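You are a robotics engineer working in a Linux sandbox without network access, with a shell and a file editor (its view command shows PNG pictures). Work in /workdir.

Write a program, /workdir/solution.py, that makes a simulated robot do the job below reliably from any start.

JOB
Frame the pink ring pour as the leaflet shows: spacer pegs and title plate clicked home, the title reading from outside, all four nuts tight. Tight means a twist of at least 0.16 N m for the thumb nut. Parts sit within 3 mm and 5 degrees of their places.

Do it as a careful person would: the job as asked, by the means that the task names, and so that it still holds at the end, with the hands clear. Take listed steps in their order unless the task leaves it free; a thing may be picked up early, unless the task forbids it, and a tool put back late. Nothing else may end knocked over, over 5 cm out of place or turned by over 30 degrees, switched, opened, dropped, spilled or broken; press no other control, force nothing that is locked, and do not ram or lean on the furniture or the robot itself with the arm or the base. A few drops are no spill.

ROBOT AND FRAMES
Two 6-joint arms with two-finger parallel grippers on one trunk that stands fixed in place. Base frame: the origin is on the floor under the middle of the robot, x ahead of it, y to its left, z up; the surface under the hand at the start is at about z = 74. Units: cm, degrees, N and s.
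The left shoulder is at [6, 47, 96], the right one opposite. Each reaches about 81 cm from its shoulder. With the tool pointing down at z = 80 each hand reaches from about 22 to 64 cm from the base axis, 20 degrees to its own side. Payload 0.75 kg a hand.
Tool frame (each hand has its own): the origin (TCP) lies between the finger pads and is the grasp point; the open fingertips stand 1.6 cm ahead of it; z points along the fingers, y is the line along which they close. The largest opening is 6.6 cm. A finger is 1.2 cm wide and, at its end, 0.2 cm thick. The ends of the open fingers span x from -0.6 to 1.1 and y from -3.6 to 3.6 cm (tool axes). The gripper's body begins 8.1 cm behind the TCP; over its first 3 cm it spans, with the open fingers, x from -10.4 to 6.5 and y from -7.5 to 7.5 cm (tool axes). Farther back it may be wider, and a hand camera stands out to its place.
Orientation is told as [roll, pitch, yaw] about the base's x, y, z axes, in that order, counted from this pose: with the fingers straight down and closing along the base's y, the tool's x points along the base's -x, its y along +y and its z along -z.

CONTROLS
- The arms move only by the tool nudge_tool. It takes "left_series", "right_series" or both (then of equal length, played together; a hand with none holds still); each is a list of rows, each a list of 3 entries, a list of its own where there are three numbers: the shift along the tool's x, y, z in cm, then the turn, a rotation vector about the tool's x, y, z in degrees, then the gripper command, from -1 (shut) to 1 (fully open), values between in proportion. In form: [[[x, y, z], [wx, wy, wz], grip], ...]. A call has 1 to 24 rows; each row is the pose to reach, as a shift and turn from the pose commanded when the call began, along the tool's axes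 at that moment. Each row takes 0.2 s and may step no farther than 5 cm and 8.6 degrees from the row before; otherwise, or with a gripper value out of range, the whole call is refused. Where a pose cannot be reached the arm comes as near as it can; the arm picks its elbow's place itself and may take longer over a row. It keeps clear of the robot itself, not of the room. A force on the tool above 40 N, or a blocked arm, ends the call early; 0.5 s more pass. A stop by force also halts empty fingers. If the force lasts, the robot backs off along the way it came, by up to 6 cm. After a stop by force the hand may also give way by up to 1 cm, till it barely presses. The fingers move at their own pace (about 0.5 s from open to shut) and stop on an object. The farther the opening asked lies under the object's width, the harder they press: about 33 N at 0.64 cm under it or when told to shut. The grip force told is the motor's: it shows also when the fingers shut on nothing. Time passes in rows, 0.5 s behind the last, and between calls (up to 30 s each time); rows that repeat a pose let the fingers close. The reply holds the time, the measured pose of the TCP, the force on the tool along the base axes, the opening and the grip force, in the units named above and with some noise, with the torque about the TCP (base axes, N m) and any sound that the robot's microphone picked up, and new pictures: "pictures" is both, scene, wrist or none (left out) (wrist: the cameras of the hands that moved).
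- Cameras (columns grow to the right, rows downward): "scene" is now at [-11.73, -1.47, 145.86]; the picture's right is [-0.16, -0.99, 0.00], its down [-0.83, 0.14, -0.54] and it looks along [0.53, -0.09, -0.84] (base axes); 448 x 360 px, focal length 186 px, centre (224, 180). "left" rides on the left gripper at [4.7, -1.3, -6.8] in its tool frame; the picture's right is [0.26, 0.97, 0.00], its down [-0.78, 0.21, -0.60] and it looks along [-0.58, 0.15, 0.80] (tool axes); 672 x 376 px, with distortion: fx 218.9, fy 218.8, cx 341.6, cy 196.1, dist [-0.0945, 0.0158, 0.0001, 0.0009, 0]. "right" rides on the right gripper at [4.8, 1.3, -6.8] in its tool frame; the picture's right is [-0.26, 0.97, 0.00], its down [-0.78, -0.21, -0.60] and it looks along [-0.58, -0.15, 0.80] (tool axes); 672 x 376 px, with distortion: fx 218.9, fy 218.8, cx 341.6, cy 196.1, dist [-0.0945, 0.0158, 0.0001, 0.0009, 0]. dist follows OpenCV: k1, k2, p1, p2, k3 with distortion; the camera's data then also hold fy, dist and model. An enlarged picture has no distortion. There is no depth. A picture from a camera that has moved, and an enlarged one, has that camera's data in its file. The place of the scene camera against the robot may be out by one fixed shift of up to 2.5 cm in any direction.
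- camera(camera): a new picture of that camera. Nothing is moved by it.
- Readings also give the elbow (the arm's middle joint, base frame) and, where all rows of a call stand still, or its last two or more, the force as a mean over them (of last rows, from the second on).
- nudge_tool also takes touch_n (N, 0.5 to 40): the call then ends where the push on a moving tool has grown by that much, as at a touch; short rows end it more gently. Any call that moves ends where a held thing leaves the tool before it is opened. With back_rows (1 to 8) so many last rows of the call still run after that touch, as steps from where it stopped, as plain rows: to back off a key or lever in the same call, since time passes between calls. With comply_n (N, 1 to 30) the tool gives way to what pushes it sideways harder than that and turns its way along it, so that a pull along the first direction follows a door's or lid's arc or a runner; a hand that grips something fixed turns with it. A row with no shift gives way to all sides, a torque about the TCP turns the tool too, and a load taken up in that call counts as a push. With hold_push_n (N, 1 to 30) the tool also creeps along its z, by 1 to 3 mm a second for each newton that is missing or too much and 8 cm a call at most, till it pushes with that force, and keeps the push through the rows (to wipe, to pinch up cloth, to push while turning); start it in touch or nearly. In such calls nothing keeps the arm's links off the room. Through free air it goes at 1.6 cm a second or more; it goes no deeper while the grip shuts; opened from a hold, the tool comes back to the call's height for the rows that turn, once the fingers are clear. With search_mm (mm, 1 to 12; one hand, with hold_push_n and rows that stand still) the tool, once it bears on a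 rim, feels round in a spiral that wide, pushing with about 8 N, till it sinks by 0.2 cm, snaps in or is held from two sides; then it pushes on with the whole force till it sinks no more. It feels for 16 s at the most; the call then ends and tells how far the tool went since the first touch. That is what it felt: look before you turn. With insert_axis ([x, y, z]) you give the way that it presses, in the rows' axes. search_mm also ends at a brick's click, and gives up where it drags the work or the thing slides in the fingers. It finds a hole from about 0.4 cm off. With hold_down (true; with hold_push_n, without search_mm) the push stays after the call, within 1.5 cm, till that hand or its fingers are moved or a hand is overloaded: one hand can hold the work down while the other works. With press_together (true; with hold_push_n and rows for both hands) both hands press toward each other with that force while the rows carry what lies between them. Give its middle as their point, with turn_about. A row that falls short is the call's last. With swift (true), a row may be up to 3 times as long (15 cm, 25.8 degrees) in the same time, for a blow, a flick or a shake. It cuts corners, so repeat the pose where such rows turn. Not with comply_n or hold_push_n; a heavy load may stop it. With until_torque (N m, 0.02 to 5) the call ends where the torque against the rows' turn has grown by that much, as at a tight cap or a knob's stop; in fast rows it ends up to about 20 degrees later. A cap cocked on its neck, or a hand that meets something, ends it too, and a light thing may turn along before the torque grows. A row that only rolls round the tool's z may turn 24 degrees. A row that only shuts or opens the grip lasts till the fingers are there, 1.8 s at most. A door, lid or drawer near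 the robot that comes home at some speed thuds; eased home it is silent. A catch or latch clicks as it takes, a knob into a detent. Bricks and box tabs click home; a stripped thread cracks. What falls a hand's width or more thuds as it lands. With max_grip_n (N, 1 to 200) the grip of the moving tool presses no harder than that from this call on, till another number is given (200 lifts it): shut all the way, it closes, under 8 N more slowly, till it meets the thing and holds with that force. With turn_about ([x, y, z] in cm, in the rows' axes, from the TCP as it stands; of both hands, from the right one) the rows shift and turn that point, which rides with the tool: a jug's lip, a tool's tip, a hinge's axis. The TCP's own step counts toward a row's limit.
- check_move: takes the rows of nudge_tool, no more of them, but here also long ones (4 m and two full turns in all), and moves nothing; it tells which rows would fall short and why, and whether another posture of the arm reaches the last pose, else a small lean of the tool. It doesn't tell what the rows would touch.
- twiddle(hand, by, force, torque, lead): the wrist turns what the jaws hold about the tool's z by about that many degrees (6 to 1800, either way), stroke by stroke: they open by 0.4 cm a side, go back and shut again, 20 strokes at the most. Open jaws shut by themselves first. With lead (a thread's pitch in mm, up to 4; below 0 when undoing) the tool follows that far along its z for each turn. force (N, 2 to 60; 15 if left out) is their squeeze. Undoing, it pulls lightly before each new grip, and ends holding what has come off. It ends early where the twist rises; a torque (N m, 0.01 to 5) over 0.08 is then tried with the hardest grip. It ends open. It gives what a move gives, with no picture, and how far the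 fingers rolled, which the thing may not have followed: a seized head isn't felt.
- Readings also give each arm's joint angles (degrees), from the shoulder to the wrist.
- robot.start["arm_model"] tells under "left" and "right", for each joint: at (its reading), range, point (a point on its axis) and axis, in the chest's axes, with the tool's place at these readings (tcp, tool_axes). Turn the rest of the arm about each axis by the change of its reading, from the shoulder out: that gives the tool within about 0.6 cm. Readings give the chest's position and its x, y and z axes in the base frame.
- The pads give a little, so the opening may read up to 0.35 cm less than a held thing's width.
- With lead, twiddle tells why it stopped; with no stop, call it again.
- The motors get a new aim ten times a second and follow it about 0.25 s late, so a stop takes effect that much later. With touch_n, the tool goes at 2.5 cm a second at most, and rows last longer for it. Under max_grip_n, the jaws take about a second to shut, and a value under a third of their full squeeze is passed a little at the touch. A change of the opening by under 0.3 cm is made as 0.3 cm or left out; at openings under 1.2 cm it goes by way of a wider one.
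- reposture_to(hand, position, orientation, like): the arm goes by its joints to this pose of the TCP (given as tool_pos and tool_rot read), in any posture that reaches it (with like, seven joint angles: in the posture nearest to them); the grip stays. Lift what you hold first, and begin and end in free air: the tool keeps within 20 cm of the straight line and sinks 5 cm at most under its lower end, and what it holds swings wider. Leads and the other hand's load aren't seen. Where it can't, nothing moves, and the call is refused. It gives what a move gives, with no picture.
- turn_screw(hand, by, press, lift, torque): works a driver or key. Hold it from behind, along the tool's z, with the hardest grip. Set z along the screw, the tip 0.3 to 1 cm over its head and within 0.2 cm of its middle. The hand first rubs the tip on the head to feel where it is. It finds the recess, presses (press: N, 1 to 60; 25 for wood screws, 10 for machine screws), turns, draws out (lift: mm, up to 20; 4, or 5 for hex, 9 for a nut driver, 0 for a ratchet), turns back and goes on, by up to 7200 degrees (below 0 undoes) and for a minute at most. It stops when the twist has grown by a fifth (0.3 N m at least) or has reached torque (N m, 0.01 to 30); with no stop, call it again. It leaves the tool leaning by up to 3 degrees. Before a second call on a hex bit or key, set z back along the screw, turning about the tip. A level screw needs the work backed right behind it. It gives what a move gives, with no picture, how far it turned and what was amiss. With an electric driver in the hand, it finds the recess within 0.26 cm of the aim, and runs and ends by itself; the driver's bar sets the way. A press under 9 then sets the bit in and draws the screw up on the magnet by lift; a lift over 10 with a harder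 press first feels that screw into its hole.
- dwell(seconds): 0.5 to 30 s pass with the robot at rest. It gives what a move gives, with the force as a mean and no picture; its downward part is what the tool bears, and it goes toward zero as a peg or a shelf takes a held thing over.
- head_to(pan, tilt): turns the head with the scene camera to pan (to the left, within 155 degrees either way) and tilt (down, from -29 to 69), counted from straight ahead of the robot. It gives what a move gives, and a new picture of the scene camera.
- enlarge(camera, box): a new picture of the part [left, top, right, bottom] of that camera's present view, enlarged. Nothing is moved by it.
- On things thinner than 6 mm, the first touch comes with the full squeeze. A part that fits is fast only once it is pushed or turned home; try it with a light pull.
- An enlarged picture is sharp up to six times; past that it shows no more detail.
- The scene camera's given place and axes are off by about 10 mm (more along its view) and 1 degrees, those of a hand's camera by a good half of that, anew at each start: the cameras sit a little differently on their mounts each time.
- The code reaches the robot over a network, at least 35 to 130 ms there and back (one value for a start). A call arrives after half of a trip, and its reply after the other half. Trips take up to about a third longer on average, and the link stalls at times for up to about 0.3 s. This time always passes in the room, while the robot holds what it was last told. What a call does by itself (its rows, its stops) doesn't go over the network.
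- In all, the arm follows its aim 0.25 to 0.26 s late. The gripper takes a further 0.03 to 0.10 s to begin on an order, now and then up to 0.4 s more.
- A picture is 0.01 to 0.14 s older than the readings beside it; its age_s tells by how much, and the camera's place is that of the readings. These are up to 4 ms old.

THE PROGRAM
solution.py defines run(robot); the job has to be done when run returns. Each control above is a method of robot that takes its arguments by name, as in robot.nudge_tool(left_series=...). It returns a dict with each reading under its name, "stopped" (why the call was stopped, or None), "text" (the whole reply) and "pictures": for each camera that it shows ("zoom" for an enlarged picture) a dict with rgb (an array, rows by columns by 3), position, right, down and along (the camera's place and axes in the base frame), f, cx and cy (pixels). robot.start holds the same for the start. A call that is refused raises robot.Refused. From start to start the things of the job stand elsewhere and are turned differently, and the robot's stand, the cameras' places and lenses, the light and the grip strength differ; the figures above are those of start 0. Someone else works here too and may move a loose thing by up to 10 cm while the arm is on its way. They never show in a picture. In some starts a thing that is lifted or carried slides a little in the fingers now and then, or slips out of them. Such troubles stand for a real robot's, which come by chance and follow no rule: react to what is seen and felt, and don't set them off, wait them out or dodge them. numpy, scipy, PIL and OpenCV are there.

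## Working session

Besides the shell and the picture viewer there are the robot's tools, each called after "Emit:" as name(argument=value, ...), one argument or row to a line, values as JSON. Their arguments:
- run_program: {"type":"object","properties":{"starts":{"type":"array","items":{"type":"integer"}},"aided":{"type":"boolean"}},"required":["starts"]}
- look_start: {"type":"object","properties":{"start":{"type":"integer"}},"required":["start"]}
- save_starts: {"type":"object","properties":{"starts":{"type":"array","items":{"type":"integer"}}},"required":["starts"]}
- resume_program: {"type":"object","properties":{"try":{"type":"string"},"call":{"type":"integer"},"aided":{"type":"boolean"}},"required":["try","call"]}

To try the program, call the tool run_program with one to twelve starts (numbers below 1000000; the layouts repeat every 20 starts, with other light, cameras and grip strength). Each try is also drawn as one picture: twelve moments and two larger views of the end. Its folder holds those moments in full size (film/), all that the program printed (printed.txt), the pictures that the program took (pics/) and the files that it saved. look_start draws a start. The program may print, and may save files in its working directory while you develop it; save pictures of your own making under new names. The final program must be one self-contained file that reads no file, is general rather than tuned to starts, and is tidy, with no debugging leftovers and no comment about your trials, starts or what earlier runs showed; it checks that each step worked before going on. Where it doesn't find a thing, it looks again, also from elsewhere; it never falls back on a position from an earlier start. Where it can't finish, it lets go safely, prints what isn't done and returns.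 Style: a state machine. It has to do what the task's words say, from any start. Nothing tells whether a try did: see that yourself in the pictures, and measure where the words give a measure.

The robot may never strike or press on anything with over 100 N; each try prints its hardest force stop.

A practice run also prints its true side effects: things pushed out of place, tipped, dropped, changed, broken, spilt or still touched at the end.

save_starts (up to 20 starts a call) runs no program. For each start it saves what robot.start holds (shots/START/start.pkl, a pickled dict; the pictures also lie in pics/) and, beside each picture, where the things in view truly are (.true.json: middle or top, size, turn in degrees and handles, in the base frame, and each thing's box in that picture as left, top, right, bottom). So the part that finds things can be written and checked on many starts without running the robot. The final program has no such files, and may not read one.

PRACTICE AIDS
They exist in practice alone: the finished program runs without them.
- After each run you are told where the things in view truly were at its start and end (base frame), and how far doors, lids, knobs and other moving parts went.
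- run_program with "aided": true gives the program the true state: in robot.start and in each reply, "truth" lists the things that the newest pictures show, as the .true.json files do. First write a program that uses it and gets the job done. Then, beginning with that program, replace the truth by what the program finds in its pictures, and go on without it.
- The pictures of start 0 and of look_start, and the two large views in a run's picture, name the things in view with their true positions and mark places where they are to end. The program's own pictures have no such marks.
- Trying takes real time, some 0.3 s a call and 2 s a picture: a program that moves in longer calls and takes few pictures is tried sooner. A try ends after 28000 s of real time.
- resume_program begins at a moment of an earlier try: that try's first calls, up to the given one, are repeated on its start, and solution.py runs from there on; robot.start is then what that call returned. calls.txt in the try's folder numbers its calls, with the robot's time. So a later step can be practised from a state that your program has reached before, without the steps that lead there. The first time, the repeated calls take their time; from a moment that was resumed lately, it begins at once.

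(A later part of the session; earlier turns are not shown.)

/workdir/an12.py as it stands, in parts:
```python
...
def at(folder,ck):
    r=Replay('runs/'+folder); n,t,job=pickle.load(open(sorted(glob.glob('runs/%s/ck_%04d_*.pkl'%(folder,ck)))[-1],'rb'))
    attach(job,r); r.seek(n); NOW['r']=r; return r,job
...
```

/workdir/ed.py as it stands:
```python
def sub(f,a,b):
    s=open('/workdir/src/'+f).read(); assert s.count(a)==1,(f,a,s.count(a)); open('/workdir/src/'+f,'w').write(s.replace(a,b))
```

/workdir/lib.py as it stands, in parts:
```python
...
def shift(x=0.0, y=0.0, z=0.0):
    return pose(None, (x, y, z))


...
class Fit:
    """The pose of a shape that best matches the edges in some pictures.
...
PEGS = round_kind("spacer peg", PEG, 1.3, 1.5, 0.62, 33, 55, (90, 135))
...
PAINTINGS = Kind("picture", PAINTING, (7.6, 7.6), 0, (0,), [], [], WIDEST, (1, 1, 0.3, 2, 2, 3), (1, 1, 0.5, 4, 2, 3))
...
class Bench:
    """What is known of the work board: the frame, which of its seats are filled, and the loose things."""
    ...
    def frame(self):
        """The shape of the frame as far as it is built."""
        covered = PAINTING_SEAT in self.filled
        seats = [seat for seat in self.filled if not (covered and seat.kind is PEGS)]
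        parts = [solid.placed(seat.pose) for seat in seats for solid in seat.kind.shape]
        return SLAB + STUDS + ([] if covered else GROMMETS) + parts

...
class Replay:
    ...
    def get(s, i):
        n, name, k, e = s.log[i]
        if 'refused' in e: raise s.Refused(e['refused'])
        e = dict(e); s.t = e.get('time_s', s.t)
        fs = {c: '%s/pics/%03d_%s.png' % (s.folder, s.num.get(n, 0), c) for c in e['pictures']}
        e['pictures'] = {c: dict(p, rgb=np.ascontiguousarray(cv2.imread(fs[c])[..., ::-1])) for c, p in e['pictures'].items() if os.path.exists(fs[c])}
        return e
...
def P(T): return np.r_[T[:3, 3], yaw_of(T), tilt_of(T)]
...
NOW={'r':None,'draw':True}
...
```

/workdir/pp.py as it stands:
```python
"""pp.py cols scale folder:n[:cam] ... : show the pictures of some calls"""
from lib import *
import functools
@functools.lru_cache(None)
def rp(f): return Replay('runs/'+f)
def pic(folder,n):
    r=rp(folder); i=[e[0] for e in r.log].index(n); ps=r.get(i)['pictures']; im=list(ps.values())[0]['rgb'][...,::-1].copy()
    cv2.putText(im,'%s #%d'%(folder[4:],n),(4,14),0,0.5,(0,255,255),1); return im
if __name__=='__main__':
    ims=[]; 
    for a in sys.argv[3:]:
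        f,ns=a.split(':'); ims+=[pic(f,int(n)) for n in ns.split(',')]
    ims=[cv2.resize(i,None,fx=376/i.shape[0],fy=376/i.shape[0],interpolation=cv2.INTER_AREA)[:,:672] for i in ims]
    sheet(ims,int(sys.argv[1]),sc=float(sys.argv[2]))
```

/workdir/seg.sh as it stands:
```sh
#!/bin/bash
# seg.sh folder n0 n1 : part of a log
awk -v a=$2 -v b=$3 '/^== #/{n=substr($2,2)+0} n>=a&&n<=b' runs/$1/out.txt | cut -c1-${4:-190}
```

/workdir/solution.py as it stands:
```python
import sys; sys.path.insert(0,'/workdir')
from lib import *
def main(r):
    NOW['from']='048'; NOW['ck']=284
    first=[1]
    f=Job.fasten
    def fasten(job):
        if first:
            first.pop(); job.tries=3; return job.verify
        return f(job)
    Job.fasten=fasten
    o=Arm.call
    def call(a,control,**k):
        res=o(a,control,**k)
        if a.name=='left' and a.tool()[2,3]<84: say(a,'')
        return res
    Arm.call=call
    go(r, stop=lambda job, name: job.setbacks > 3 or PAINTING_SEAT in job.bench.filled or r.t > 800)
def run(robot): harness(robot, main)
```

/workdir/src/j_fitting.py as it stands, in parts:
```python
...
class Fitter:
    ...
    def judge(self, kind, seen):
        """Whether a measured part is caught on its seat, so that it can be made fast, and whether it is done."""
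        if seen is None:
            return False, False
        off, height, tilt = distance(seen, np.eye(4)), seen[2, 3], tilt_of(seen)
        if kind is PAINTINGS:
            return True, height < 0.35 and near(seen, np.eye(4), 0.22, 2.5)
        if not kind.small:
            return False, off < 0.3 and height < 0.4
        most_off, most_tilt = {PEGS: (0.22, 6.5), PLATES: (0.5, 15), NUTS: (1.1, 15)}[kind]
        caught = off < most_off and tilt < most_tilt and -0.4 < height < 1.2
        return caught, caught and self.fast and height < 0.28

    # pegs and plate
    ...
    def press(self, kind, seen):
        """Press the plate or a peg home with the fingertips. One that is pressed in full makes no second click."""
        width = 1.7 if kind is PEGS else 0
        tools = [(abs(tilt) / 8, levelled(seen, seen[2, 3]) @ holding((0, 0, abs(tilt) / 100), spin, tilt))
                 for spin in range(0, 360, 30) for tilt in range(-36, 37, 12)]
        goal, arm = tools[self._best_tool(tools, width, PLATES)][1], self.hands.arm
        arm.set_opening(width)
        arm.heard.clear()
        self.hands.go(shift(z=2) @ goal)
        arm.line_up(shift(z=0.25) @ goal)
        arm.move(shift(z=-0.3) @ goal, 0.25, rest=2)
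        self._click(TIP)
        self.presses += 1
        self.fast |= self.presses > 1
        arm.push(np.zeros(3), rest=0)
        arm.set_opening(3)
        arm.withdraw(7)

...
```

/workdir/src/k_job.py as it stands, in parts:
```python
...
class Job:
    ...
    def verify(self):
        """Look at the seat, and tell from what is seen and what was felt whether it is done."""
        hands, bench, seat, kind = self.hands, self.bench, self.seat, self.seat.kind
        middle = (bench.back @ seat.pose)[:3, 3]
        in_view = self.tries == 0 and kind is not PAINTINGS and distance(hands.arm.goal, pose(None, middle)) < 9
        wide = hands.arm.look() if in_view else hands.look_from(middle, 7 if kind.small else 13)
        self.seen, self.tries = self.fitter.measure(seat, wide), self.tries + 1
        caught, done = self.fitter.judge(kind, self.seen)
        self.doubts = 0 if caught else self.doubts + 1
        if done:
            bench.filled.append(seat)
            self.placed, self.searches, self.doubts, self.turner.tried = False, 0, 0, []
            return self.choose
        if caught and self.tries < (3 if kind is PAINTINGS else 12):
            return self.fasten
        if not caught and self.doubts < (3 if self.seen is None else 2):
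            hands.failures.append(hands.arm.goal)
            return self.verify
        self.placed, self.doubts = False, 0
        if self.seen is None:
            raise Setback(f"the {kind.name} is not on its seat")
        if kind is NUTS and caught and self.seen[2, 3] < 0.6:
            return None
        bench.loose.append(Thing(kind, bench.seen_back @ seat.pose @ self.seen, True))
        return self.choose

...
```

Emit:
resume_program(
  try="048_start46",
  call=284,
)

```text
start 46: the program ran to its end; ended at 518 s after 45 calls; force stops 0; side effects: none; picture: runs/051_start46/film.png
truly, at the start (base frame, cm): frame back middle [51.3, -8.1, 77.0], turned -90.0 degrees; pink ring pour middle [54.2, 15.4, 77.9], turned -90.0 degrees; drilled rail middle [46.1, -35.4, 76.0], turned -179.0 degrees; plain rail middle [48.4, -24.1, 76.0], turned 176.0 degrees; plain rail middle [53.2, -29.7, 76.0], turned 180.0 degrees; plain rail middle [53.2, -40.9, 76.0], turned 180.0 degrees; spacer peg middle [38.6, 20.1, 75.8], turned 8.0 degrees; spacer peg middle [34.3, 15.7, 75.9], turned -158.0 degrees; spacer peg middle [41.2, 7.6, 76.4], turned 90.0 degrees; thumb nut middle [37.7, -13.8, 75.2], turned -165.0 degrees; thumb nut middle [50.4, -49.6, 74.6], turned -160.0 degrees; thumb nut middle [35.4, -19.0, 75.2], turned -155.0 degrees; thumb nut middle [45.6, -49.6, 74.6], turned -136.0 degrees; title plate middle [33.8, 0.0, 75.1], turned 97.0 degrees; framing work board middle [49.5, -8.1, 75.5], turned -90.0 degrees
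truly, at the end (base frame, cm): frame back middle [51.6, -7.8, 77.0], turned -90.0 degrees; pink ring pour middle [51.6, -7.7, 77.5], turned -89.0 degrees; drilled rail middle [46.2, -35.4, 76.0], turned -179.0 degrees; plain rail middle [48.4, -24.1, 76.0], turned 176.0 degrees; plain rail middle [53.2, -29.7, 76.0], turned 180.0 degrees; plain rail middle [53.2, -40.9, 76.0], turned 180.0 degrees; spacer peg middle [55.9, -12.0, 76.3], turned 49.0 degrees; spacer peg middle [47.4, -3.5, 76.3], turned 144.0 degrees; spacer peg middle [55.9, -3.5, 76.3], turned -127.0 degrees; spacer peg middle [47.4, -12.1, 76.4], turned 35.0 degrees; thumb nut middle [37.7, -13.8, 75.2], turned -165.0 degrees; thumb nut middle [35.4, -18.9, 75.2], turned -155.0 degrees; title plate middle [33.8, 0.1, 75.1], turned 97.0 degrees; framing work board middle [49.5, -8.1, 75.5], turned -90.0 degrees; leaflet middle [79.1, -0.2, 87.3], turned -86.0 degrees
END steps 32 setbacks 0 t 518 filled 5
```

```bash
cd /workdir; cat runs/051_start46/out.txt | cut -c1-170
```

```text
resumed from /workdir/runs/048_start46/ck_0284_fasten.pkl
== #284 440s fasten
== #284 440s verify
  watch #287 True [51.61 -7.61 75.88  0.05  0.  ] 0.1s
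  locate #287 [51.63 -7.58 75.88  0.05  0.09] d [ 0.02  0.03 -0.   -0.08 -0.03 -0.01]
  examine picture #287 q 0.99 [51.71 -8.41 77.24 -0.03  6.17] (was [51.63 -7.58 76.68  0.05  0.09]) 0.7s
  measured #287 picture [ 0.08 -0.83  0.55 -0.07  6.25] fast False
== #287 442s choose
== #287 442s take_painting
  examine picture #290 q 0.90 [51.7  -8.41 77.26  0.13  6.64] (was [51.71 -8.41 77.24 -0.03  6.17]) 0.1s
             #293 tip [51.69 -0.72 81.96] miss [0.01 0.08 0.1 ] rot [0.15 0.25 0.15] F [-4.8  3.   4. ] w 6.61
             #294 tip [51.83 -1.26 80.83] miss [0.15 0.05 0.29] rot [-0.63 -0.02  0.01] F [-4.4  3.8  3.1] w 6.61
             #295 tip [51.92 -1.33 80.21] miss [ 0.24 -0.02  0.43] rot [-0.71 -0.13 -0.01] F [-5.7  3.5  2.8] w 6.61
             #296 tip [51.7  -1.5  79.76] miss [ 0.02 -0.19  0.41] rot [-0.82 -0.16 -0.13] F [-2.8  3.2  3. ] w 6.61
             #297 tip [51.66 -1.41 79.42] miss [-0.02 -0.1   0.38] rot [-0.28  0.17 -0.04] F [-5.1  3.7  2. ] w 6.61
             #298 tip [51.69 -2.7  79.63] miss [ 0.01 -0.05  0.26] rot [-0.19  0.35  0.18] F [-4.1  4.3  3.7] w 6.61
             #299 tip [51.67 -4.51 79.72] miss [-0.02 -0.07  0.18] rot [-0.09  0.33 -0.19] F [-5.   4.2  3.9] w 6.61
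             #300 tip [51.74 -4.55 79.82] miss [ 0.05 -0.1   0.28] rot [-0.46  0.54  0.18] F [-2.1  3.9  3.2] w 5.20
             #301 tip [51.72 -4.58 79.8 ] miss [ 0.03 -0.13  0.27] rot [-0.29  0.28  0.09] F [-4.1  2.9  2.7] w 3.82
             #302 tip [51.63 -4.61 79.71] miss [-0.06 -0.16  0.17] rot [-0.53  0.43 -0.13] F [-5.   4.6  2.8] w 2.63
             #303 tip [51.67 -4.68 79.82] miss [-0.02 -0.24  0.28] rot [-0.8   0.25  0.13] F [-1.3  3.2  2.9] w 1.82
== #304 478s insert
  watch #307 True [51.62 -7.62 75.88 -0.    0.  ] 0.1s
  locate #307 [51.67 -7.47 75.93  0.29  0.31] d [0.06 0.15 0.05 0.31 0.   0.29]
  held #307 True [ -0.85  -0.76   6.24 -90.56 -11.46 -10.93] w 1.73
    bring #308 h 3.66 -> 3.35 F [-5.   2.8  1.3]
             #309 tip [51.6  -3.44 83.4 ] miss [ 0.02  0.04 -0.17] rot [ 0.45 -0.16 -0.  ] F [-4.7  4.1  2. ] w 1.73
             #310 tip [51.53 -3.53 82.8 ] miss [-0.05 -0.05 -0.21] rot [ 0.14  0.29 -0.23] F [-5.1  4.2  1.7] w 1.73
             #311 tip [51.59 -3.54 82.6 ] miss [ 0.01 -0.07 -0.11] rot [ 0.06  0.17 -0.14] F [-5.7  4.2  1.8] w 1.73
             #312 tip [51.58 -3.5  82.14] miss [ 0.   -0.02 -0.26] rot [ 0.24  0.21 -0.02] F [-5.6  3.8  2.4] w 1.73
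  lineup 1.24 #312 tip [51.58 -3.5  82.14] miss [ 0.   -0.02 -0.26] rot [ 0.24  0.21 -0.02] F [-5.6  3.8  2.4] w 1.73
             #313 tip [51.61 -3.54 81.09] miss [ 0.03 -0.06  0.19] rot [-0.24  0.    0.02] F [-4.8  3.1  3.7] w 1.73
    bring #313 h 0.00 -> 0.19 F [-4.8  3.1  3.7]
             #314 tip [51.57 -3.52 80.66] miss [-0.01 -0.51  1.03] rot [-1.1  -0.3  -0.08] F [-2.3 -0.2  4.1] w 1.73
             #315 tip [51.51 -3.52 80.55] miss [-0.07 -0.52  0.92] rot [-0.8  -0.23 -0.25] F [ 0.6 -0.8 -1.3] w 2.45
             #316 tip [51.61 -3.11 79.54] miss [ 0.03 -0.1   0.21] rot [-0.13 -0.06 -0.09] F [-3.5  2.1  3.2] w 2.45
             #317 tip [51.69 -3.08 79.51] miss [ 0.11 -0.07  0.18] rot [-0.04 -0.04  0.22] F [-0.7 -0.2 -0.3] w 3.24
             #318 tip [51.64 -3.05 79.36] miss [ 0.06 -0.05  0.03] rot [0.23 0.13 0.15] F [-2.7  1.6  0.3] w 4.25
             #319 tip [51.66 -3.06 79.39] miss [ 0.08 -0.06  0.06] rot [0.13 0.11 0.14] F [-0.3  0.9  0. ] w 5.36
             #320 tip [51.68 -3.11 79.56] miss [ 0.1  -0.1   0.23] rot [-0.18  0.13  0.21] F [-1.6  1.8  1.5] w 6.53
             #321 tip [51.75 -2.51 79.53] miss [ 0.1   0.06 -0.11] rot [-0.27  0.21  0.36] F [ 5.8 -4.  -5.3] w 6.55
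             #322 tip [51.62 -1.88 79.43] miss [-0.02 -0.15 -0.07] rot [-0.12 -0.07  0.14] F [ 6.1 -5.3 -5.6] w 6.55
             #323 tip [51.7  -0.7  79.33] miss [ 0.06 -0.01 -0.11] rot [-0.12  0.27  0.07] F [ 3.7 -2.6 -4.1] w 6.55
== #324 504s verify
  watch #329 True [51.62 -7.61 75.88  0.05  0.  ] 0.1s
  locate #329 [51.62 -7.57 75.87  0.02  0.07] d [ 0.    0.04 -0.01 -0.07 -0.02 -0.03]
  examine picture #329 q 0.98 [51.59 -7.55 76.74  0.34  0.27] (was [51.62 -7.57 76.67  0.02  0.07]) 0.1s
  measured #329 picture [-0.03  0.02  0.07  0.32  0.21] fast False
== #329 518s choose
stopped
END steps 32 setbacks 0 t 518 filled 5
```

```bash
cd /workdir; ./seg.sh 048_start46 90 116 170; ls runs/051_start46/pics runs/051_start46/film | head -60; grep -h "measured.*peg" runs/0{35,36,48}_start*/out.txt | awk '{gsub(/[\[\]]/," "); print $7}' | sort -n | uniq -c | tr '\n' ';'
```

```text
== #97 153s insert
  watch #101 True [51.28 -7.93 75.88 -0.23  0.  ] 0.0s
  locate #101 [51.36 -7.93 75.9  -0.29  0.25] d [ 0.07  0.01  0.01 -0.01 -0.25 -0.06]
  held #101 True [   0.1    -0.04    1.06   79.16 -134.98  -13.03] w 2.45
    bring #102 h 1.67 -> 1.63 F [-5.  -6.3  2.1]
  lineup 1.10 #104 tip [ 47.18 -12.16  77.23] miss [ 0.01 -0.01  0.03] rot [ 0.18  0.03 -0.18] F [-2.9 -3.3  2. ] w 2.45
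    bring #105 h 0.75 -> 0.85 F [-2.9 -4.1  1.6]
    rub #106 r 0.22 tip [ 47.32 -12.03  76.79] F [-5.5 -6.   6.1]
    #109 172s nudge_tool: heard: snap
== #112 177s verify
  watch #114 True [51.43 -7.78 75.88 -0.29  0.  ] 0.0s
  locate #114 [51.48 -7.76 75.89 -0.35  0.21] d [ 0.05  0.02  0.01  0.03 -0.2  -0.05]
  examine spacer peg #115 q 0.99 [ 47.17 -11.96  76.84  -0.35   1.18] (was [ 47.2  -11.98  76.67  -0.35   0.21]) 0.3s
  measured #115 spacer peg [-0.03  0.02  0.17 -0.01  1.37] fast True
== #115 177s choose
  plan 0.3s back [51.43 -7.78 75.88 -0.29  0.  ] seat 0 stay True
== #115 177s take
== #115 177s relay
  best_spot 0.8s spacer peg 3.92 [35.09  6.73 76.28 -0.22  0.  ]
  best_spot 0.6s spacer peg 3.92 [35.09  6.73 76.28 -0.22  0.  ]
  examine spacer peg #119 q 0.94 [38.55 20.23 76.27  2.11 33.22] (was [39.15 20.41 76.28 -0.22  0.  ]) 0.5s
  examine spacer peg #122 q 0.98 [38.49 20.25 76.26  2.1  33.1 ] (was [38.55 20.23 76.27  2.11 33.22]) 0.4s
  grasp left #129 tip [38.87 20.18 75.75] miss [ 0.04 -0.06  0.08] rot [ 0.3  -0.44  0.05] F [-2.8  2.1  2.1] w 2.43
  held #134 True [  0.41   0.06   1.04  42.67 159.13   6.91] w 2.43
    bring #135 h 1.03 -> 1.03 F [-5.1  4.4  1.4]
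  lineup 0.19 #141 tip [35.15  6.68 75.88] miss [ 0.02 -0.02  0.1 ] rot [-0.16  0.21 -0.09] F [-3.   3.1  1.6] w 2.43
    bring #142 h -0.30 -> 0.03 F [-3.8  3.8  3.5]
runs/051_start46/film:
00_440s.png
01_440s.png
02_464s.png
03_464s.png
04_464s.png
05_488s.png
06_488s.png
07_517s.png
08_517s.png
09_517s.png
10_518s.png
11_518s.png

runs/051_start46/pics:
326_zoom.json
326_zoom.png
328_right.json
328_right.png
329_zoom.json
329_zoom.png
332_left.json
332_left.png
349_left.json
349_left.png
350_zoom.json
350_zoom.png
373_right.json
373_right.png
374_zoom.json
374_zoom.png
      1 -0.04;      1 -0.02;      3 0.;      1 False;      5 0.01;      9 0.02;     23 0.03;     18 0.04;     18 0.05;     20 0.06;     10 0.07;      9 0.08;     13 0.09;      8 0.1;      7 0.11;      5 0.12;      7 0.13;      4 0.14;      4 0.15;      2 0.17;      1 0.18;      2 0.2;      1 0.22;      7 0.23;      9 0.24;      1 0.25;      1 0.26;      1 0.27;      1 0.31;      1 0.32;      1 0.34;      1 0.42;      1 0.63;
```

```bash
cd /workdir; for d in runs/0{35,36,48}_start*; do echo -n "${d:5} "; grep -h "measured.*peg\|measured.*picture" $d/out.txt | awk '{gsub(/[\[\]]/," "); if ($3=="picture") printf " | P %s", $6; else printf " %s(%s)%s", $7,$2, ($NF=="True"?"":"!")}'; echo; done | cut -c1-150
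```

```text
035_start20  0.07(#82) 0.05(#112) 0.07(#184) 0.07(#238) | P -0.01
035_start21  0.05(#88) 0.06(#114) 0.08(#182) 0.14(#229) | P 0.
035_start22  0.01(#89) 0.03(#120) 0.06(#175) 0.03(#234) | P -0.04
035_start24  0.08(#83) 0.06(#116) 0.06(#168) 0.12(#223) | P 0.05
035_start25  0.01(#85) 0.02(#116) 0.04(#148) 0.03(#205) | P -0.04
035_start26  0.06(#86) 0.02(#118) 0.02(#182) 0.15(#258) | P 0.06
035_start29  0.05(#83) 0.42(#120)! 0.07(#153) 0.08(#187) 0.32(#224)! 0.09(#260) | P -0.05
035_start30  0.15(#85) 0.05(#136) 0.03(#169) 0.11(#222) | P 0.04
035_start34  0.1(#90) 0.05(#121) 0.04(#154) 0.09(#187) | P 0.03
035_start35  0.04(#82) 0.09(#118) 0.(#147) 0.08(#180) | P 0.03
035_start37  0.15(#92) 0.1(#128) 0.63(#167)! 0.(#202) 0.04(#237) | P 0.02
035_start38  0.11(#105) 0.13(#134) 0.05(#167)! 0.06(#206)! 0.04(#244)! 0.06(#283)! 0.04(#315)! 0.04(#355)! 0.04(#389)! 0.03(#431)! 0.01(#463)! 0.03(#4
036_start23  0.06(#83) 0.22(#119)! 0.06(#132) 0.08(#163) 0.2(#203)! 0.13(#217) | P 0.04
036_start27  0.09(#88) 0.02(#118) 0.06(#146) 0.08(#217) | P -0.05
036_start28  0.01(#81) 0.03(#114) 0.13(#144) 0.13(#179) | P 0.03
036_start31  0.26(#100)! 0.02(#112) 0.03(#141) 0.05(#169) 0.13(#202) | P -0.01
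036_start32  0.01(#89) 0.03(#117) 0.06(#153) 0.11(#185) | P -0.01
036_start33  0.05(#90) 0.05(#118) 0.04(#171) 0.09(#238) | P -0.04
036_start36  0.05(#88) 0.14(#121) 0.14(#156) 0.03(#224) | P 0.07
036_start39  0.09(#84) 0.06(#112) 0.09(#140) 0.17(#174) | P 0.07
036_start42  0.02(#83) 0.09(#119) 0.06(#181) 0.09(#216) | P 0.2
036_start45  0.05(#84) 0.04(#117) 0.1(#145) 0.23(#182)! 0.23(#189)! 0.24(#196)! 0.23(#203)! 0.23(#210)! 0.23(#217)! 0.24(#224)! 0.23(#231)! 0.24(#238)
036_start55  0.06(#85) 0.06(#120) 0.11(#153) 0.18(#183) | P 0.08
036_start58  0.11(#101) 0.02(#135) 0.15(#162) 0.34(#231)! 0.09(#248) | P 0.04
048_start40  0.04(#82) 0.24(#129)! 0.25(#133)! 0.07(#165) 0.06(#218) 0.07(#275) | P -0.02
048_start41  0.11(#88) 0.13(#118) 0.12(#145) 0.12(#175) | P 0.05
048_start44  0.03(#90) 0.03(#123) 0.09(#173) 0.05(#226) | P 0.02
048_start46  0.04(#86) 0.17(#115) 0.1(#178) 0.07(#239) | P 0.55 | P 0.58 | P 0.88 | P 0.59 | P 0.58 | P 0.58 | P 0.57 | P 0.22 | P 0.54 | P 0.54 | P 0
048_start48  0.12(#85) 0.11(#113) 0.1(#163) 0.14(#193) | P 0.07
048_start49  0.03(#91) 0.04(#119) 0.1(#150) 0.06(#189) | P -0.02
048_start50  0.31(#96)! 0.27(#100)! 0.(#126) 0.23(#167)! 0.24(#171)! 0.09(#207) 0.2(#251)! 0.24(#255)! 0.05(#286) 0.05(#344) | P -0.04
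048_start53  0.05(#85) 0.03(#115) 0.08(#145) 0.08(#206) | P -0.02
048_start54  0.04(#83) 0.07(#117) 0.09(#146) 0.07(#176) | P 0.02
048_start57  0.13(#81) 0.1(#112) 0.1(#141) 0.04(#173) | P 0.1
048_start65  0.08(#88) 0.05(#119) 0.07(#149) 0.12(#211) | P 0.06
048_start78 
```

```bash
cd /workdir; grep -h "measured.*peg" runs/036_start45/out.txt runs/048_start40/out.txt runs/048_start50/out.txt runs/036_start23/out.txt runs/036_start31/out.txt runs/036_start58/out.txt runs/035_start29/out.txt| grep False | cut -c1-100; echo; grep -h "measured.*peg" runs/0{35,36,48}_start*/out.txt | grep True | awk '{gsub(/[\[\]]/," "); printf "%.2f %s\n", sqrt($5*$5+$6*$6), $9}' | sort -n | awk '{a[NR]=$1; if($2>m)m=$2} END{print "off median",a[int(NR/2)],"max",a[NR-2],a[NR-1],a[NR],"tilt max",m}'
```

```text
  measured #182 spacer peg [-0.2   0.15  0.23 -0.15  7.65] fast False
  measured #189 spacer peg [-0.19  0.13  0.23  0.23  7.64] fast False
  measured #196 spacer peg [-0.19  0.14  0.24 -0.97  7.66] fast False
  measured #203 spacer peg [-0.19  0.14  0.23  0.27  7.63] fast False
  measured #210 spacer peg [-0.18  0.14  0.23  0.26  7.62] fast False
  measured #217 spacer peg [-0.2   0.13  0.23  0.23  7.64] fast False
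  measured #224 spacer peg [-0.2   0.14  0.24  0.23  7.63] fast False
  measured #231 spacer peg [-0.19  0.14  0.23  0.24  7.63] fast False
  measured #238 spacer peg [-0.2   0.14  0.24  0.23  7.57] fast False
  measured #245 spacer peg [-0.2   0.13  0.24  0.23  7.61] fast False
  measured #252 spacer peg [-0.19  0.14  0.24  0.23  7.63] fast False
  measured #259 spacer peg [-0.2   0.13  0.24  0.23  7.64] fast False
  measured #129 spacer peg [ 0.1   0.07  0.24 -0.33  6.79] fast False
  measured #133 spacer peg [ 0.1   0.1   0.25 -0.04  7.14] fast False
  measured #96 spacer peg [ 0.18 -0.    0.31  0.11  6.92] fast False
  measured #100 spacer peg [ 0.15 -0.03  0.27 -0.02  6.67] fast False
  measured #167 spacer peg [0.06 0.14 0.23 0.07 7.68] fast False
  measured #171 spacer peg [ 0.07  0.14  0.24 -0.15  7.65] fast False
  measured #251 spacer peg [-0.07 -0.13  0.2  -0.19  6.74] fast False
  measured #255 spacer peg [-0.11 -0.13  0.24 -0.19  6.7 ] fast False
  measured #119 spacer peg [-0.01  0.04  0.22 -0.01  1.85] fast False
  measured #203 spacer peg [ 0.08 -0.05  0.2  -0.06  5.21] fast False
  measured #100 spacer peg [-0.02 -0.08  0.26 -0.26  3.54] fast False
  measured #231 spacer peg [-0.11 -0.08  0.34 -0.6   4.52] fast False
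  measured #120 spacer peg [ 0.18 -0.32  0.42 -0.74 14.56] fast False
  measured #224 spacer peg [ 0.05 -0.21  0.32 -0.08  9.61] fast False

off median 0.03 max 0.15 0.15 0.28 tilt max 22.23
```

```bash
cd /workdir; grep -h "measured.*plate" runs/0{35,36,48}_start*/out.txt | cut -c1-100; grep -h "measured.*peg" runs/035_start38/out.txt | cut -c1-100 | head -12; grep -h "measured.*peg" runs/0{35,36,48}_start*/out.txt | grep True | awk '{gsub(/[\[\]]/," "); print int($9)}' | sort -n | uniq -c | tr '\n' ';'
```

```text
  measured #1008 title plate [-0.03  0.02  0.05 -0.07  0.47] fast False
  measured #1022 title plate [-0.01  0.01 -0.05 -0.02  1.33] fast True
  measured #1138 title plate [0.02 0.06 0.1  0.14 0.21] fast False
  measured #1152 title plate [ 0.03  0.02 -0.04 -0.    1.21] fast True
  measured #1107 title plate [-0.02  0.07  0.15 -0.3   0.7 ] fast False
  measured #1122 title plate [-0.03  0.07 -0.07 -0.23  1.76] fast True
  measured #1069 title plate [ 0.01 -0.07  0.12 -0.45  0.49] fast False
  measured #1086 title plate [ 0.07 -0.06 -0.04  0.18  3.96] fast True
  measured #1210 title plate [-0.    0.13  0.07 -0.24  0.63] fast False
  measured #1232 title plate [-0.02  0.14 -0.1   0.24  1.72] fast True
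  measured #1022 title plate [ 0.02 -0.14  0.18 -0.    0.64] fast False
  measured #1037 title plate [ 0.08  0.1  -0.06 -0.02  5.96] fast True
  measured #949 title plate [-0.06  0.05  0.09 -0.02  2.08] fast False
  measured #964 title plate [-0.03  0.    0.05 -0.01  0.47] fast True
  measured #1206 title plate [0.   0.01 0.04 0.22 0.76] fast True
  measured #985 title plate [-0.13 -0.05  0.03  0.09  1.26] fast False
  measured #1006 title plate [ 0.01  0.12 -0.06 -0.35  1.68] fast True
  measured #996 title plate [-0.07 -0.02 -0.05  0.08 13.43] fast False
  measured #1017 title plate [ 0.09  0.07 -0.15 -2.32 45.39] fast True
  measured #1021 title plate [ 0.01  0.05 -0.09 -0.03  1.14] fast True
  measured #946 title plate [-0.04  0.06  0.14  0.12  0.92] fast False
  measured #963 title plate [ 0.03 -0.01 -0.   -0.11  0.37] fast True
  measured #967 title plate [-0.01  0.04  0.12  0.03  0.57] fast False
  measured #982 title plate [ 0.01  0.06 -0.07  0.4   1.9 ] fast True
  measured #980 title plate [-0.02  0.03  0.09 -0.59  0.52] fast False
  measured #999 title plate [-0.    0.01 -0.06 -0.17  1.5 ] fast True
  measured #1048 title plate [ 0.   -0.08  0.1  -0.07  0.62] fast False
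  measured #1063 title plate [ 0.01  0.13 -0.09 -0.03  1.45] fast True
  measured #1027 title plate [-0.03  0.    0.13 -0.3   3.25] fast False
  measured #1046 title plate [ 0.02  0.   -0.04 -0.22  1.5 ] fast True
  measured #1161 title plate [-0.   -0.04 -0.04 -0.09  0.58] fast True
  measured #1062 title plate [-0.   -0.04  0.06 -0.2   0.67] fast True
  measured #1093 title plate [-0.05  0.1   0.05 -0.18  1.24] fast False
  measured #1108 title plate [ 0.01  0.03 -0.02  0.32  4.19] fast True
  measured #1068 title plate [ 0.   -0.07  0.07  0.02  2.43] fast False
  measured #1084 title plate [-0.01  0.01 -0.02 -0.1   2.09] fast True
  measured #1115 title plate [-0.01  0.08  0.1  -0.08  6.95] fast False
  measured #1131 title plate [-0.01 -0.02 -0.01 -0.56  1.93] fast True
  measured #1022 title plate [-0.04  0.03  0.12  0.15  0.52] fast False
  measured #1039 title plate [-0.    0.08 -0.05 -0.08  1.3 ] fast True
  measured #1114 title plate [-0.03  0.05  0.08  0.28  0.6 ] fast False
  measured #1132 title plate [-0.01  0.    0.    0.16  1.72] fast True
  measured #1078 title plate [-0.02  0.07 -0.04  0.16  0.28] fast True
  measured #1053 title plate [ 0.01  0.05  0.15 -0.02  0.44] fast False
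  measured #1074 title plate [-0.01  0.04 -0.06 -0.14  1.56] fast True
  measured #929 title plate [-0.03 -0.09 -0.06 -0.33  3.78] fast False
  measured #944 title plate [-0.    0.02 -0.05 -0.12  2.07] fast True
  measured #1174 title plate [-0.02 -0.05  0.07  0.22  2.21] fast False
  measured #1195 title plate [-0.01  0.14 -0.01 -0.16  1.01] fast True
  measured #976 title plate [-0.04  0.15  0.08  0.04  1.02] fast False
  measured #997 title plate [ 0.04  0.07 -0.04  0.18  5.97] fast True
  measured #1101 title plate [ 0.01  0.06  0.09 -0.08  0.47] fast False
  measured #1120 title plate [ 0.02  0.01 -0.01  0.04  1.04] fast True
  measured #105 spacer peg [-0.01 -0.03  0.11 -0.17  2.54] fast True
  measured #134 spacer peg [-0.22  0.18  0.13  1.24 22.23] fast True
  measured #167 spacer peg [-0.03  0.03  0.05 -0.14  0.27] fast False
  measured #206 spacer peg [-0.04  0.04  0.06  0.17  0.46] fast False
  measured #244 spacer peg [-0.02  0.03  0.04 -0.14  0.49] fast False
  measured #283 spacer peg [-0.02  0.03  0.06 -0.14  0.42] fast False
  measured #315 spacer peg [-0.06  0.02  0.04 -0.14  0.23] fast False
  measured #355 spacer peg [-0.02  0.03  0.04 -0.14  0.68] fast False
  measured #389 spacer peg [-0.03  0.01  0.04 -0.14  0.21] fast False
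  measured #431 spacer peg [-0.    0.01  0.03 -0.14  0.47] fast False
  measured #463 spacer peg [-0.01  0.01  0.01  0.17  0.56] fast False
  measured #498 spacer peg [-0.01  0.02  0.03 -0.14  0.56] fast False
     88 0;     22 1;     16 2;      7 3;      3 4;      1 5;      1 22;
```

```bash
cd /workdir; python3 - <<'E'
from ed import sub
sub('j_fitting.py','''        return caught, caught and self.fast and height < 0.28
''','''        pressed_home = self.presses > 1 and height < 0.19 and tilt < most_tilt / 1.6
        return caught, caught and (pressed_home or self.fast and height < 0.28)
''')
sub('j_fitting.py','''        """Whether a measured part is caught on its seat, so that it can be made fast, and whether it is done."""
''','''        """Whether a measured part is caught on its seat, so that it can be made fast, and whether it is done.

        A part that is home makes no second click, so one that lies flush after two full presses is done too.
        """
''')
sub('j_fitting.py','''        """Press the plate or a peg home with the fingertips. One that is pressed in full makes no second click."""''','''        """Press the plate or a peg home with the fingertips."""''')
sub('j_fitting.py','''        self.fast |= self.presses > 1
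''','')
sub('k_job.py','''self.tries < (3 if kind is PAINTINGS else 12):''','''self.tries < {PAINTINGS: 3, PEGS: 5}.get(kind, 12):''')
E
./mk.sh x1.py; ./sb.sh 048; ./seg.sh 048_start41 236 262 170 | head -40
```

```text
--- runs/048_start40
    #82 135s take: the spacer peg is not where it was seen
    #1124 1787s END steps 106 setbacks 1 t 1794 filled 14
--- runs/048_start41
    #250 420s relay: no drilled rail can be brought to its seat
    #1168 1923s END steps 105 setbacks 1 t 1932 filled 14
--- runs/048_start44
    #1063 1680s END steps 94 setbacks 0 t 1688 filled 14
--- runs/048_start46
    #407 635s Not done: picture, drilled rail, lower rail, upper rail, upper rail, thumb nut, thumb nut, thumb nut, thumb nut, title plate.
    #407 635s END steps 48 setbacks 0 t 643 filled 4
--- runs/048_start48
    #113 168s take: the fingers missed the spacer peg
    #360 527s insert: the right arm was stopped: stopped in row 4 (right hand): the held thing left the tool; the commanded pose is now the measured one
    #1175 1792s END steps 101 setbacks 2 t 1801 filled 14
--- runs/048_start49
    #367 575s insert: the lower rail is not to be seen in the fingers
    #1124 1812s END steps 95 setbacks 1 t 1820 filled 14
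--- runs/048_start50
    #207 307s take: the spacer peg is not where it was seen
    #1115 1762s END steps 105 setbacks 1 t 1770 filled 14
--- runs/048_start53
    #991 1601s END steps 88 setbacks 0 t 1609 filled 14
--- runs/048_start54
    #260 408s make_room: the title plate is not where it was seen
    #839 1341s make_room: the thumb nut is not where it was seen
    #855 1370s make_room: the thumb nut is not where it was seen
    #1058 1677s relay: no title plate can be brought to its seat
    #1257 1958s END steps 120 setbacks 4 t 1965 filled 14
--- runs/048_start57
    #213 329s take: the drilled rail is not where it was seen
    #1021 1595s END steps 91 setbacks 1 t 1602 filled 14
--- runs/048_start65
    #1120 1751s END steps 95 setbacks 0 t 1757 filled 14
--- runs/048_start78
    #107 170s insert: the spacer peg does not go in
    #129 200s recover: there is no room for the spacer peg
    #131 203s recover: there is no room for the spacer peg
    #133 206s recover: there is no room for the spacer peg
    #135 210s recover: there is no room for the spacer peg
    #137 213s recover: there is no room for the spacer peg
    #139 217s recover: there is no room for the spacer peg
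    #141 220s recover: there is no room for the spacer peg
    #143 223s recover: there is no room for the spacer peg
    #145 226s recover: there is no room for the spacer peg
    #147 230s recover: there is no room for the spacer peg
    #149 233s recover: there is no room for the spacer peg
    #151 236s recover: there is no room for the spacer peg
    #153 240s stopped
    #153 240s END steps 19 setbacks 13 t 240 filled 0
== #244 410s verify
  watch #246 True [43.98 10.55 75.71  0.42  0.  ] 0.0s
  locate #246 [44.13 10.53 75.61  0.22  0.2 ] d [ 0.15 -0.02 -0.1   0.2  -0.   -0.2 ]
  measured #246 drilled rail [ 0.04 -0.43  0.23 -0.11  0.78] fast False
== #246 410s verify
  watch #250 True [43.98 10.54 75.71  0.21  0.  ] 0.0s
  locate #250 [44.28 10.57 75.7   0.34  0.15] d [ 0.31  0.03 -0.01  0.15  0.03  0.13]
  measured #250 drilled rail [ 0.12 -0.31  0.42 -0.02  0.95] fast False
== #250 420s choose
  plan 0.4s back [43.98 10.54 75.71  0.21  0.  ] seat 5 stay True
== #250 420s take
== #250 420s relay
  best_spot 0.1s drilled rail inf None
  examine drilled rail #252 q 0.90 [34.75 10.96 76.03 90.4   1.02] (was [34.79 10.64 76.12 90.31  0.97]) 0.2s
relay: no drilled rail can be brought to its seat
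== #252 423s recover
== #253 424s survey
  watch #255 True [44.58 10.54 75.71  0.15  0.  ] 0.1s
  survey 1.8s drilled rail [34.8 11.  90.4]; upper rail [ 47.5 -22.    0.7]; upper rail [ 47.3 -10.7   0.8]; lower rail [47.2 -5.3  0.6]; thumb nut [27.1 -3.   0.8]; thum
== #258 428s choose
  plan 0.3s back [44.58 10.54 75.71  0.15  0.  ] seat 5 stay True
== #258 428s take
  examine drilled rail #260 q 0.99 [34.85 10.89 76.   90.31  1.2 ] (was [34.75 10.96 76.03 90.4   1.02]) 0.1s
  grasp left #266 tip [34.74 10.79 77.7 ] miss [-0.07 -0.08 -0.07] rot [-0.14  0.65  0.02] F [ 0.3 -1.3  4.3] w 2.32
```

```bash
cd /workdir; ./seg.sh 048_start41 215 243 170; ./seg.sh 048_start41 258 300 170 | head -40; python3 pp.py 2 1 048_start41:245,246,249,250
```

```text
== #223 366s insert
  watch #226 True [44.93 10.79 75.71  0.8   0.  ] 0.0s
  locate #226 [44.89 10.77 75.65  0.92  0.1 ] d [-0.04 -0.02 -0.06 -0.04 -0.09  0.12]
  held #226 True [  -1.95    0.09    3.73   -1.15 -168.03    0.9 ] w 2.36
    bring #227 h 4.64 -> 4.07 F [ 7.9 13.5 -2.5]
  lineup 3.71 #230 tip [35.15  8.03 80.97] miss [-0.02  0.02 -0.33] rot [-0.14 -0.58 -0.02] F [-2.1 -3.9  0.9] w 2.36
    rub #231 r 0.35 tip [35.17  7.91 80.55] F [-4.3 -9.1  0.8]
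    rub #232 r 0.35 tip [35.13  8.02 79.95] F [ 2.3  4.8 -0.7]
    feel_down #232 until 3.10 -> 2.70 F [ 2.3  4.8 -0.7]
    rub #236 r 0.50 tip [34.9   7.91 78.64] F [ 0.3 -0.1  0.2]
    feel_down #236 until 2.30 -> 1.38 F [ 0.3 -0.1  0.2]
  watch #238 True [44.03 10.56 75.71  0.43  0.  ] 0.1s
  locate #238 [44.56 10.51 75.67  1.29  0.21] d [ 0.52 -0.06 -0.04  0.01  0.21  0.86]
    tipped #238 False q 0.56 tilt 0.6 rel [-0.15 -0.17  0.41  0.07 -0.24 -2.19]
    rub #240 r 0.50 tip [34.8   7.88 77.98] F [ -6.7 -10.6  -0.1]
    feel_down #242 until 0.15 -> -0.01 F [-2.1 -3.2  1.9]
== #258 428s choose
  plan 0.3s back [44.58 10.54 75.71  0.15  0.  ] seat 5 stay True
== #258 428s take
  examine drilled rail #260 q 0.99 [34.85 10.89 76.   90.31  1.2 ] (was [34.75 10.96 76.03 90.4   1.02]) 0.1s
  grasp left #266 tip [34.74 10.79 77.7 ] miss [-0.07 -0.08 -0.07] rot [-0.14  0.65  0.02] F [ 0.3 -1.3  4.3] w 2.32
== #267 445s insert
  watch #270 True [44.5  10.56 75.71 -0.08  0.  ] 0.0s
  locate #270 [44.68 10.58 75.7   0.01  0.13] d [ 0.18  0.01 -0.01  0.1  -0.08  0.09]
  held #270 True [ -0.02   0.09   3.59 179.2    0.4    0.22] w 2.32
    bring #271 h 4.48 -> 4.75 F [ 3.  -2.3 -0.9]
  lineup 3.75 #281 tip [34.92 10.87 81.42] miss [ 0.11  0.03 -0.21] rot [ 0.27 -0.3  -0.1 ] F [-0.6  0.7  1. ] w 2.32
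    rub #282 r 0.35 tip [34.82 10.7  81.16] F [-0.1 -0.9  2. ]
    rub #283 r 0.35 tip [34.73 10.93 80.61] F [-4.2  3.4 -0.1]
    feel_down #283 until 3.10 -> 2.94 F [-4.2  3.4 -0.1]
    feel_down #286 until 2.30 -> 2.27 F [ 0.7 -0.8  1.2]
  watch #288 True [44.52 10.63 75.71 -0.19  0.  ] 0.0s
  locate #288 [44.62 10.58 75.68 -0.13  0.11] d [ 0.1  -0.05 -0.03  0.04 -0.11  0.05]
    tipped #288 False q 0.91 tilt 0.7 rel [-0.02 -0.01 -0.05  0.01 -0.01 -0.3 ]
    feel_down #293 until 0.15 -> 0.02 F [ 1.  -0.3  7. ]
== #295 487s verify
  watch #297 True [44.52 10.62 75.71 -0.18  0.  ] 0.0s
  locate #297 [44.63 10.59 75.74 -0.12  0.29] d [ 0.11 -0.03  0.03  0.23 -0.17  0.07]
  measured #297 drilled rail [-0.07  0.08 -0.04 -0.11  0.93] fast False
== #297 487s choose
  plan 1.0s back [46.54 12.19 75.71 75.92  0.  ] seat 6 stay False
== #297 487s make_room
  watch #299 True [44.42 10.6  75.71 -0.02  0.  ] 0.4s
  survey 1.8s upper rail [ 47.5 -22.    0.7]; lower rail [47.2 -5.3  0.6]; upper rail [ 47.3 -10.7   0.8]; thumb nut [27.1 -3.   0.8]; thumb nut [ 31.5 -13.1   0.8]; thum
```

View /workdir/v/a.png

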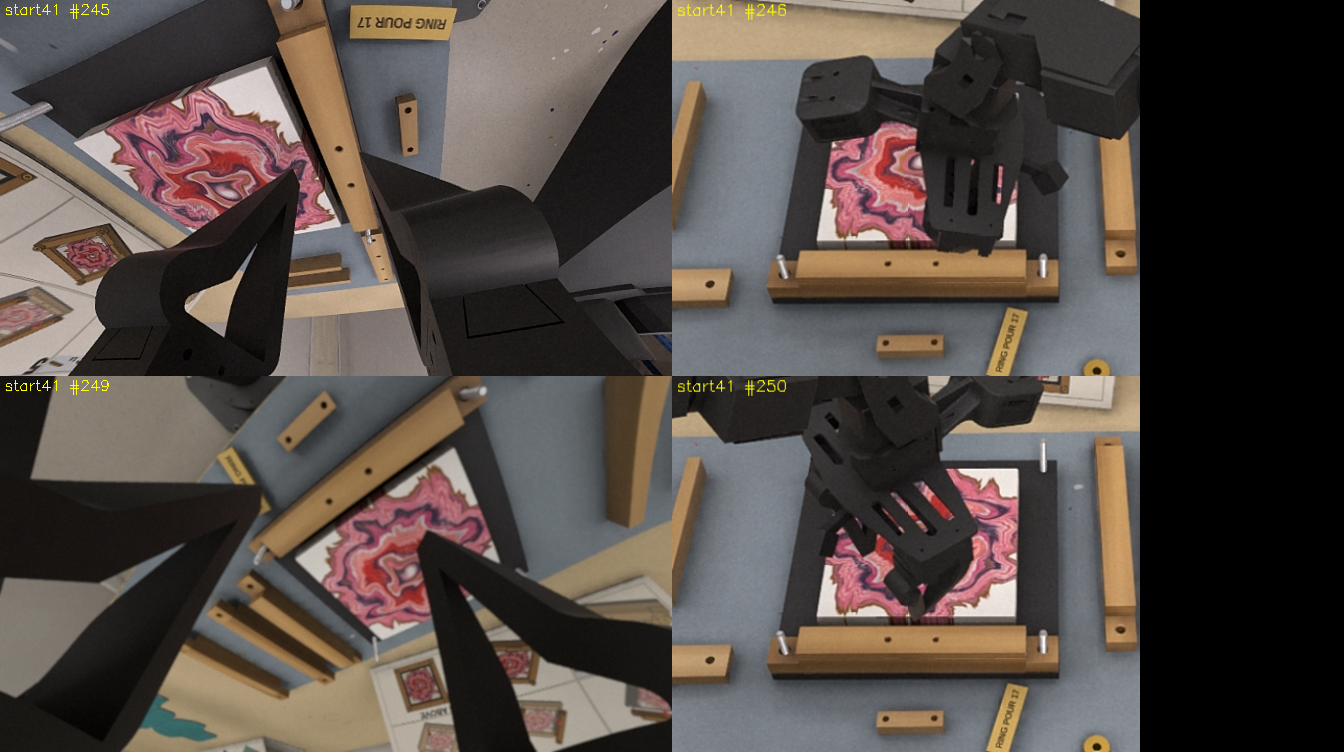

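```bash
cd /workdir; cat > an43.py <<'E'
from an12 import *
NOW['draw']=False
w=Bench.watch
def watch(b,arm=None,others=()):
    old=b.back; pic=w(b,arm,others)
    if pic is not None:
        shape,free=b.frame(),(1.5,1.5,.02,.1,.1,3)
        print('   ',' | '.join('%.2f n%d %s'%(f.quality,f.count,P(f.pose)[[0,1,3]]) for f in [Fit([pic],shape,shift(x)@b.back,free,r,others=others) for x,r in ((0,(2,2)),(-.55,(4,3,2,2)),(.55,(4,3,2,2)))]))
    return pic
Bench.watch=watch
for ck,st in ((223,'insert'),(244,'verify'),(246,'verify')):
    r,job=at('048_start41',ck)
    try: getattr(job,st)()
    except (SystemExit,Setback) as e: print(e)
E
python3 an43.py | grep -A1 watch
```

```text
  watch #226 True [44.93 10.79 75.71  0.8   0.  ] 0.0s
    0.90 n191 [44.93 10.79  0.8 ] | 0.77 n204 [44.39 10.78  0.79] | 0.23 n173 [45.3  10.79  0.69]
--
  watch #238 True [44.03 10.56 75.71  0.43  0.  ] 0.1s
    0.78 n183 [44.03 10.56  0.44] | 0.52 n197 [43.5  10.55  0.29] | 0.71 n178 [44.58 10.56  0.46]
--
  watch #246 True [43.98 10.55 75.71  0.42  0.  ] 0.0s
    0.80 n220 [43.97 10.55  0.43] | 0.60 n280 [43.41 10.55  0.49] | 0.70 n192 [44.56 10.56  0.48]
--
  watch #250 True [43.98 10.54 75.71  0.21  0.  ] 0.0s
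    0.81 n307 [43.97 10.53  0.22] | 0.62 n373 [43.44 10.54  0.21] | 0.75 n283 [44.53 10.54  0.23]
```

```bash
cd /workdir; cat > final.sh <<'E'
#!/bin/bash
cd /workdir; cat src/[a-z]_*.py > solution.py; python3 -c "import solution"; awk 'length>120' solution.py | wc -l; wc -l solution.py
E
chmod +x final.sh; python3 twin.py 3 | cut -c1-250; ./final.sh; python3 -m pyflakes solution.py 2>&1 | head
```

```text
3 filled 14 setb 0 t 1224 calls 793 cpu 20 skew 0 worst 5.5 ('insert', 'left', array([48., 62., 46., -1., 49.,  3.])) {'relay': 0, 'turn_frame': 6, 'make_room': 3, 'take': 13, 'fasten': 4} ['The picture is framed.']
0
2374 solution.py
python3.13: No module named pyflakes
```

Emit:
run_program(
  starts=[78,43],
)

```text
start 78: the program ran to its end; ended at 1850 s after 1202 calls; force stops 0; side effects: none; picture: runs/052_start78/film.png
truly, at the start (base frame, cm): frame back middle [51.8, 9.0, 77.0], turned -90.0 degrees; pink ring pour middle [54.7, 32.5, 77.9], turned -90.0 degrees; drilled rail middle [53.8, -18.2, 76.0], turned -180.0 degrees; plain rail middle [53.8, -7.0, 76.0], turned -180.0 degrees; plain rail middle [53.8, -12.6, 76.0], turned -180.0 degrees; plain rail middle [53.8, -23.8, 76.0], turned -180.0 degrees; spacer peg middle [38.7, 42.3, 75.9], turned -145.0 degrees; spacer peg middle [37.4, 30.9, 75.9], turned -13.0 degrees; spacer peg middle [38.6, 48.2, 75.2], turned -156.0 degrees; spacer peg middle [45.5, 43.1, 75.9], turned -81.0 degrees; thumb nut middle [38.5, -8.8, 75.2], turned -169.0 degrees; thumb nut middle [37.2, 3.2, 75.2], turned -4.0 degrees; thumb nut middle [49.7, -30.4, 74.6], turned 46.0 degrees; thumb nut middle [41.9, -27.7, 75.2], turned 46.0 degrees; title plate middle [35.1, 11.4, 75.1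], turned -118.0 degrees; framing work board middle [50.0, 9.0, 75.5], turned -90.0 degrees
truly, at the end (base frame, cm): frame back middle [51.8, 8.7, 77.0], turned -87.0 degrees; pink ring pour middle [51.9, 8.6, 77.4], turned -87.0 degrees; drilled rail middle [42.0, 8.3, 77.1], turned -87.0 degrees; plain rail middle [61.7, 9.2, 77.1], turned -87.0 degrees; plain rail middle [51.4, 18.5, 77.1], turned 3.0 degrees; plain rail middle [52.3, -1.1, 77.1], turned 2.0 degrees; thumb nut middle [42.5, -1.6, 79.1], turned -152.0 degrees; thumb nut middle [62.1, -0.6, 79.1], turned 126.0 degrees; thumb nut middle [61.2, 18.9, 79.1], turned 176.0 degrees; thumb nut middle [41.6, 18.0, 79.1], turned -44.0 degrees; title plate middle [42.0, 8.3, 78.5], turned -87.0 degrees
The picture is framed.

start 43: the program ran to its end; ended at 1733 s after 1089 calls; force stops 0; side effects: none; picture: runs/052_start43/film.png
truly, at the start (base frame, cm): frame back middle [46.8, -6.0, 77.0], turned -90.0 degrees; pink ring pour middle [49.8, 17.5, 77.9], turned -90.0 degrees; drilled rail middle [48.8, -33.2, 76.0], turned -180.0 degrees; plain rail middle [48.8, -22.0, 76.0], turned -180.0 degrees; plain rail middle [48.8, -27.6, 76.0], turned -180.0 degrees; plain rail middle [48.8, -38.8, 76.0], turned -180.0 degrees; spacer peg middle [39.3, 18.7, 75.8], turned -109.0 degrees; spacer peg middle [30.3, 13.8, 75.9], turned -114.0 degrees; spacer peg middle [32.6, 7.8, 75.9], turned -77.0 degrees; spacer peg middle [50.2, 29.1, 75.9], turned 11.0 degrees; thumb nut middle [29.0, -34.2, 75.2], turned -9.0 degrees; thumb nut middle [33.4, -32.2, 75.2], turned 48.0 degrees; thumb nut middle [31.6, -14.8, 75.2], turned -71.0 degrees; thumb nut middle [41.6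, -45.2, 74.6], turned 5.0 degrees; title plate middle [30.5, -9.3, 75.2], turned 102.0 degrees; framing work board middle [45.0, -6.0, 75.5], turned -90.0 degrees
truly, at the end (base frame, cm): frame back middle [46.5, -6.1, 77.0], turned -89.0 degrees; pink ring pour middle [46.5, -6.1, 77.4], turned -89.0 degrees; drilled rail middle [36.8, -6.3, 77.1], turned -89.0 degrees; plain rail middle [56.4, -5.9, 77.1], turned -89.0 degrees; plain rail middle [46.3, 3.7, 77.1], turned 1.0 degrees; plain rail middle [46.8, -15.9, 77.1], turned 1.0 degrees; thumb nut middle [36.9, -16.2, 79.1], turned 57.0 degrees; thumb nut middle [36.5, 3.4, 79.1], turned -157.0 degrees; thumb nut middle [56.0, 3.9, 79.1], turned 128.0 degrees; title plate middle [36.8, -6.3, 78.5], turned -89.0 degrees
insert: the spacer peg does not go in
The picture is framed.
```

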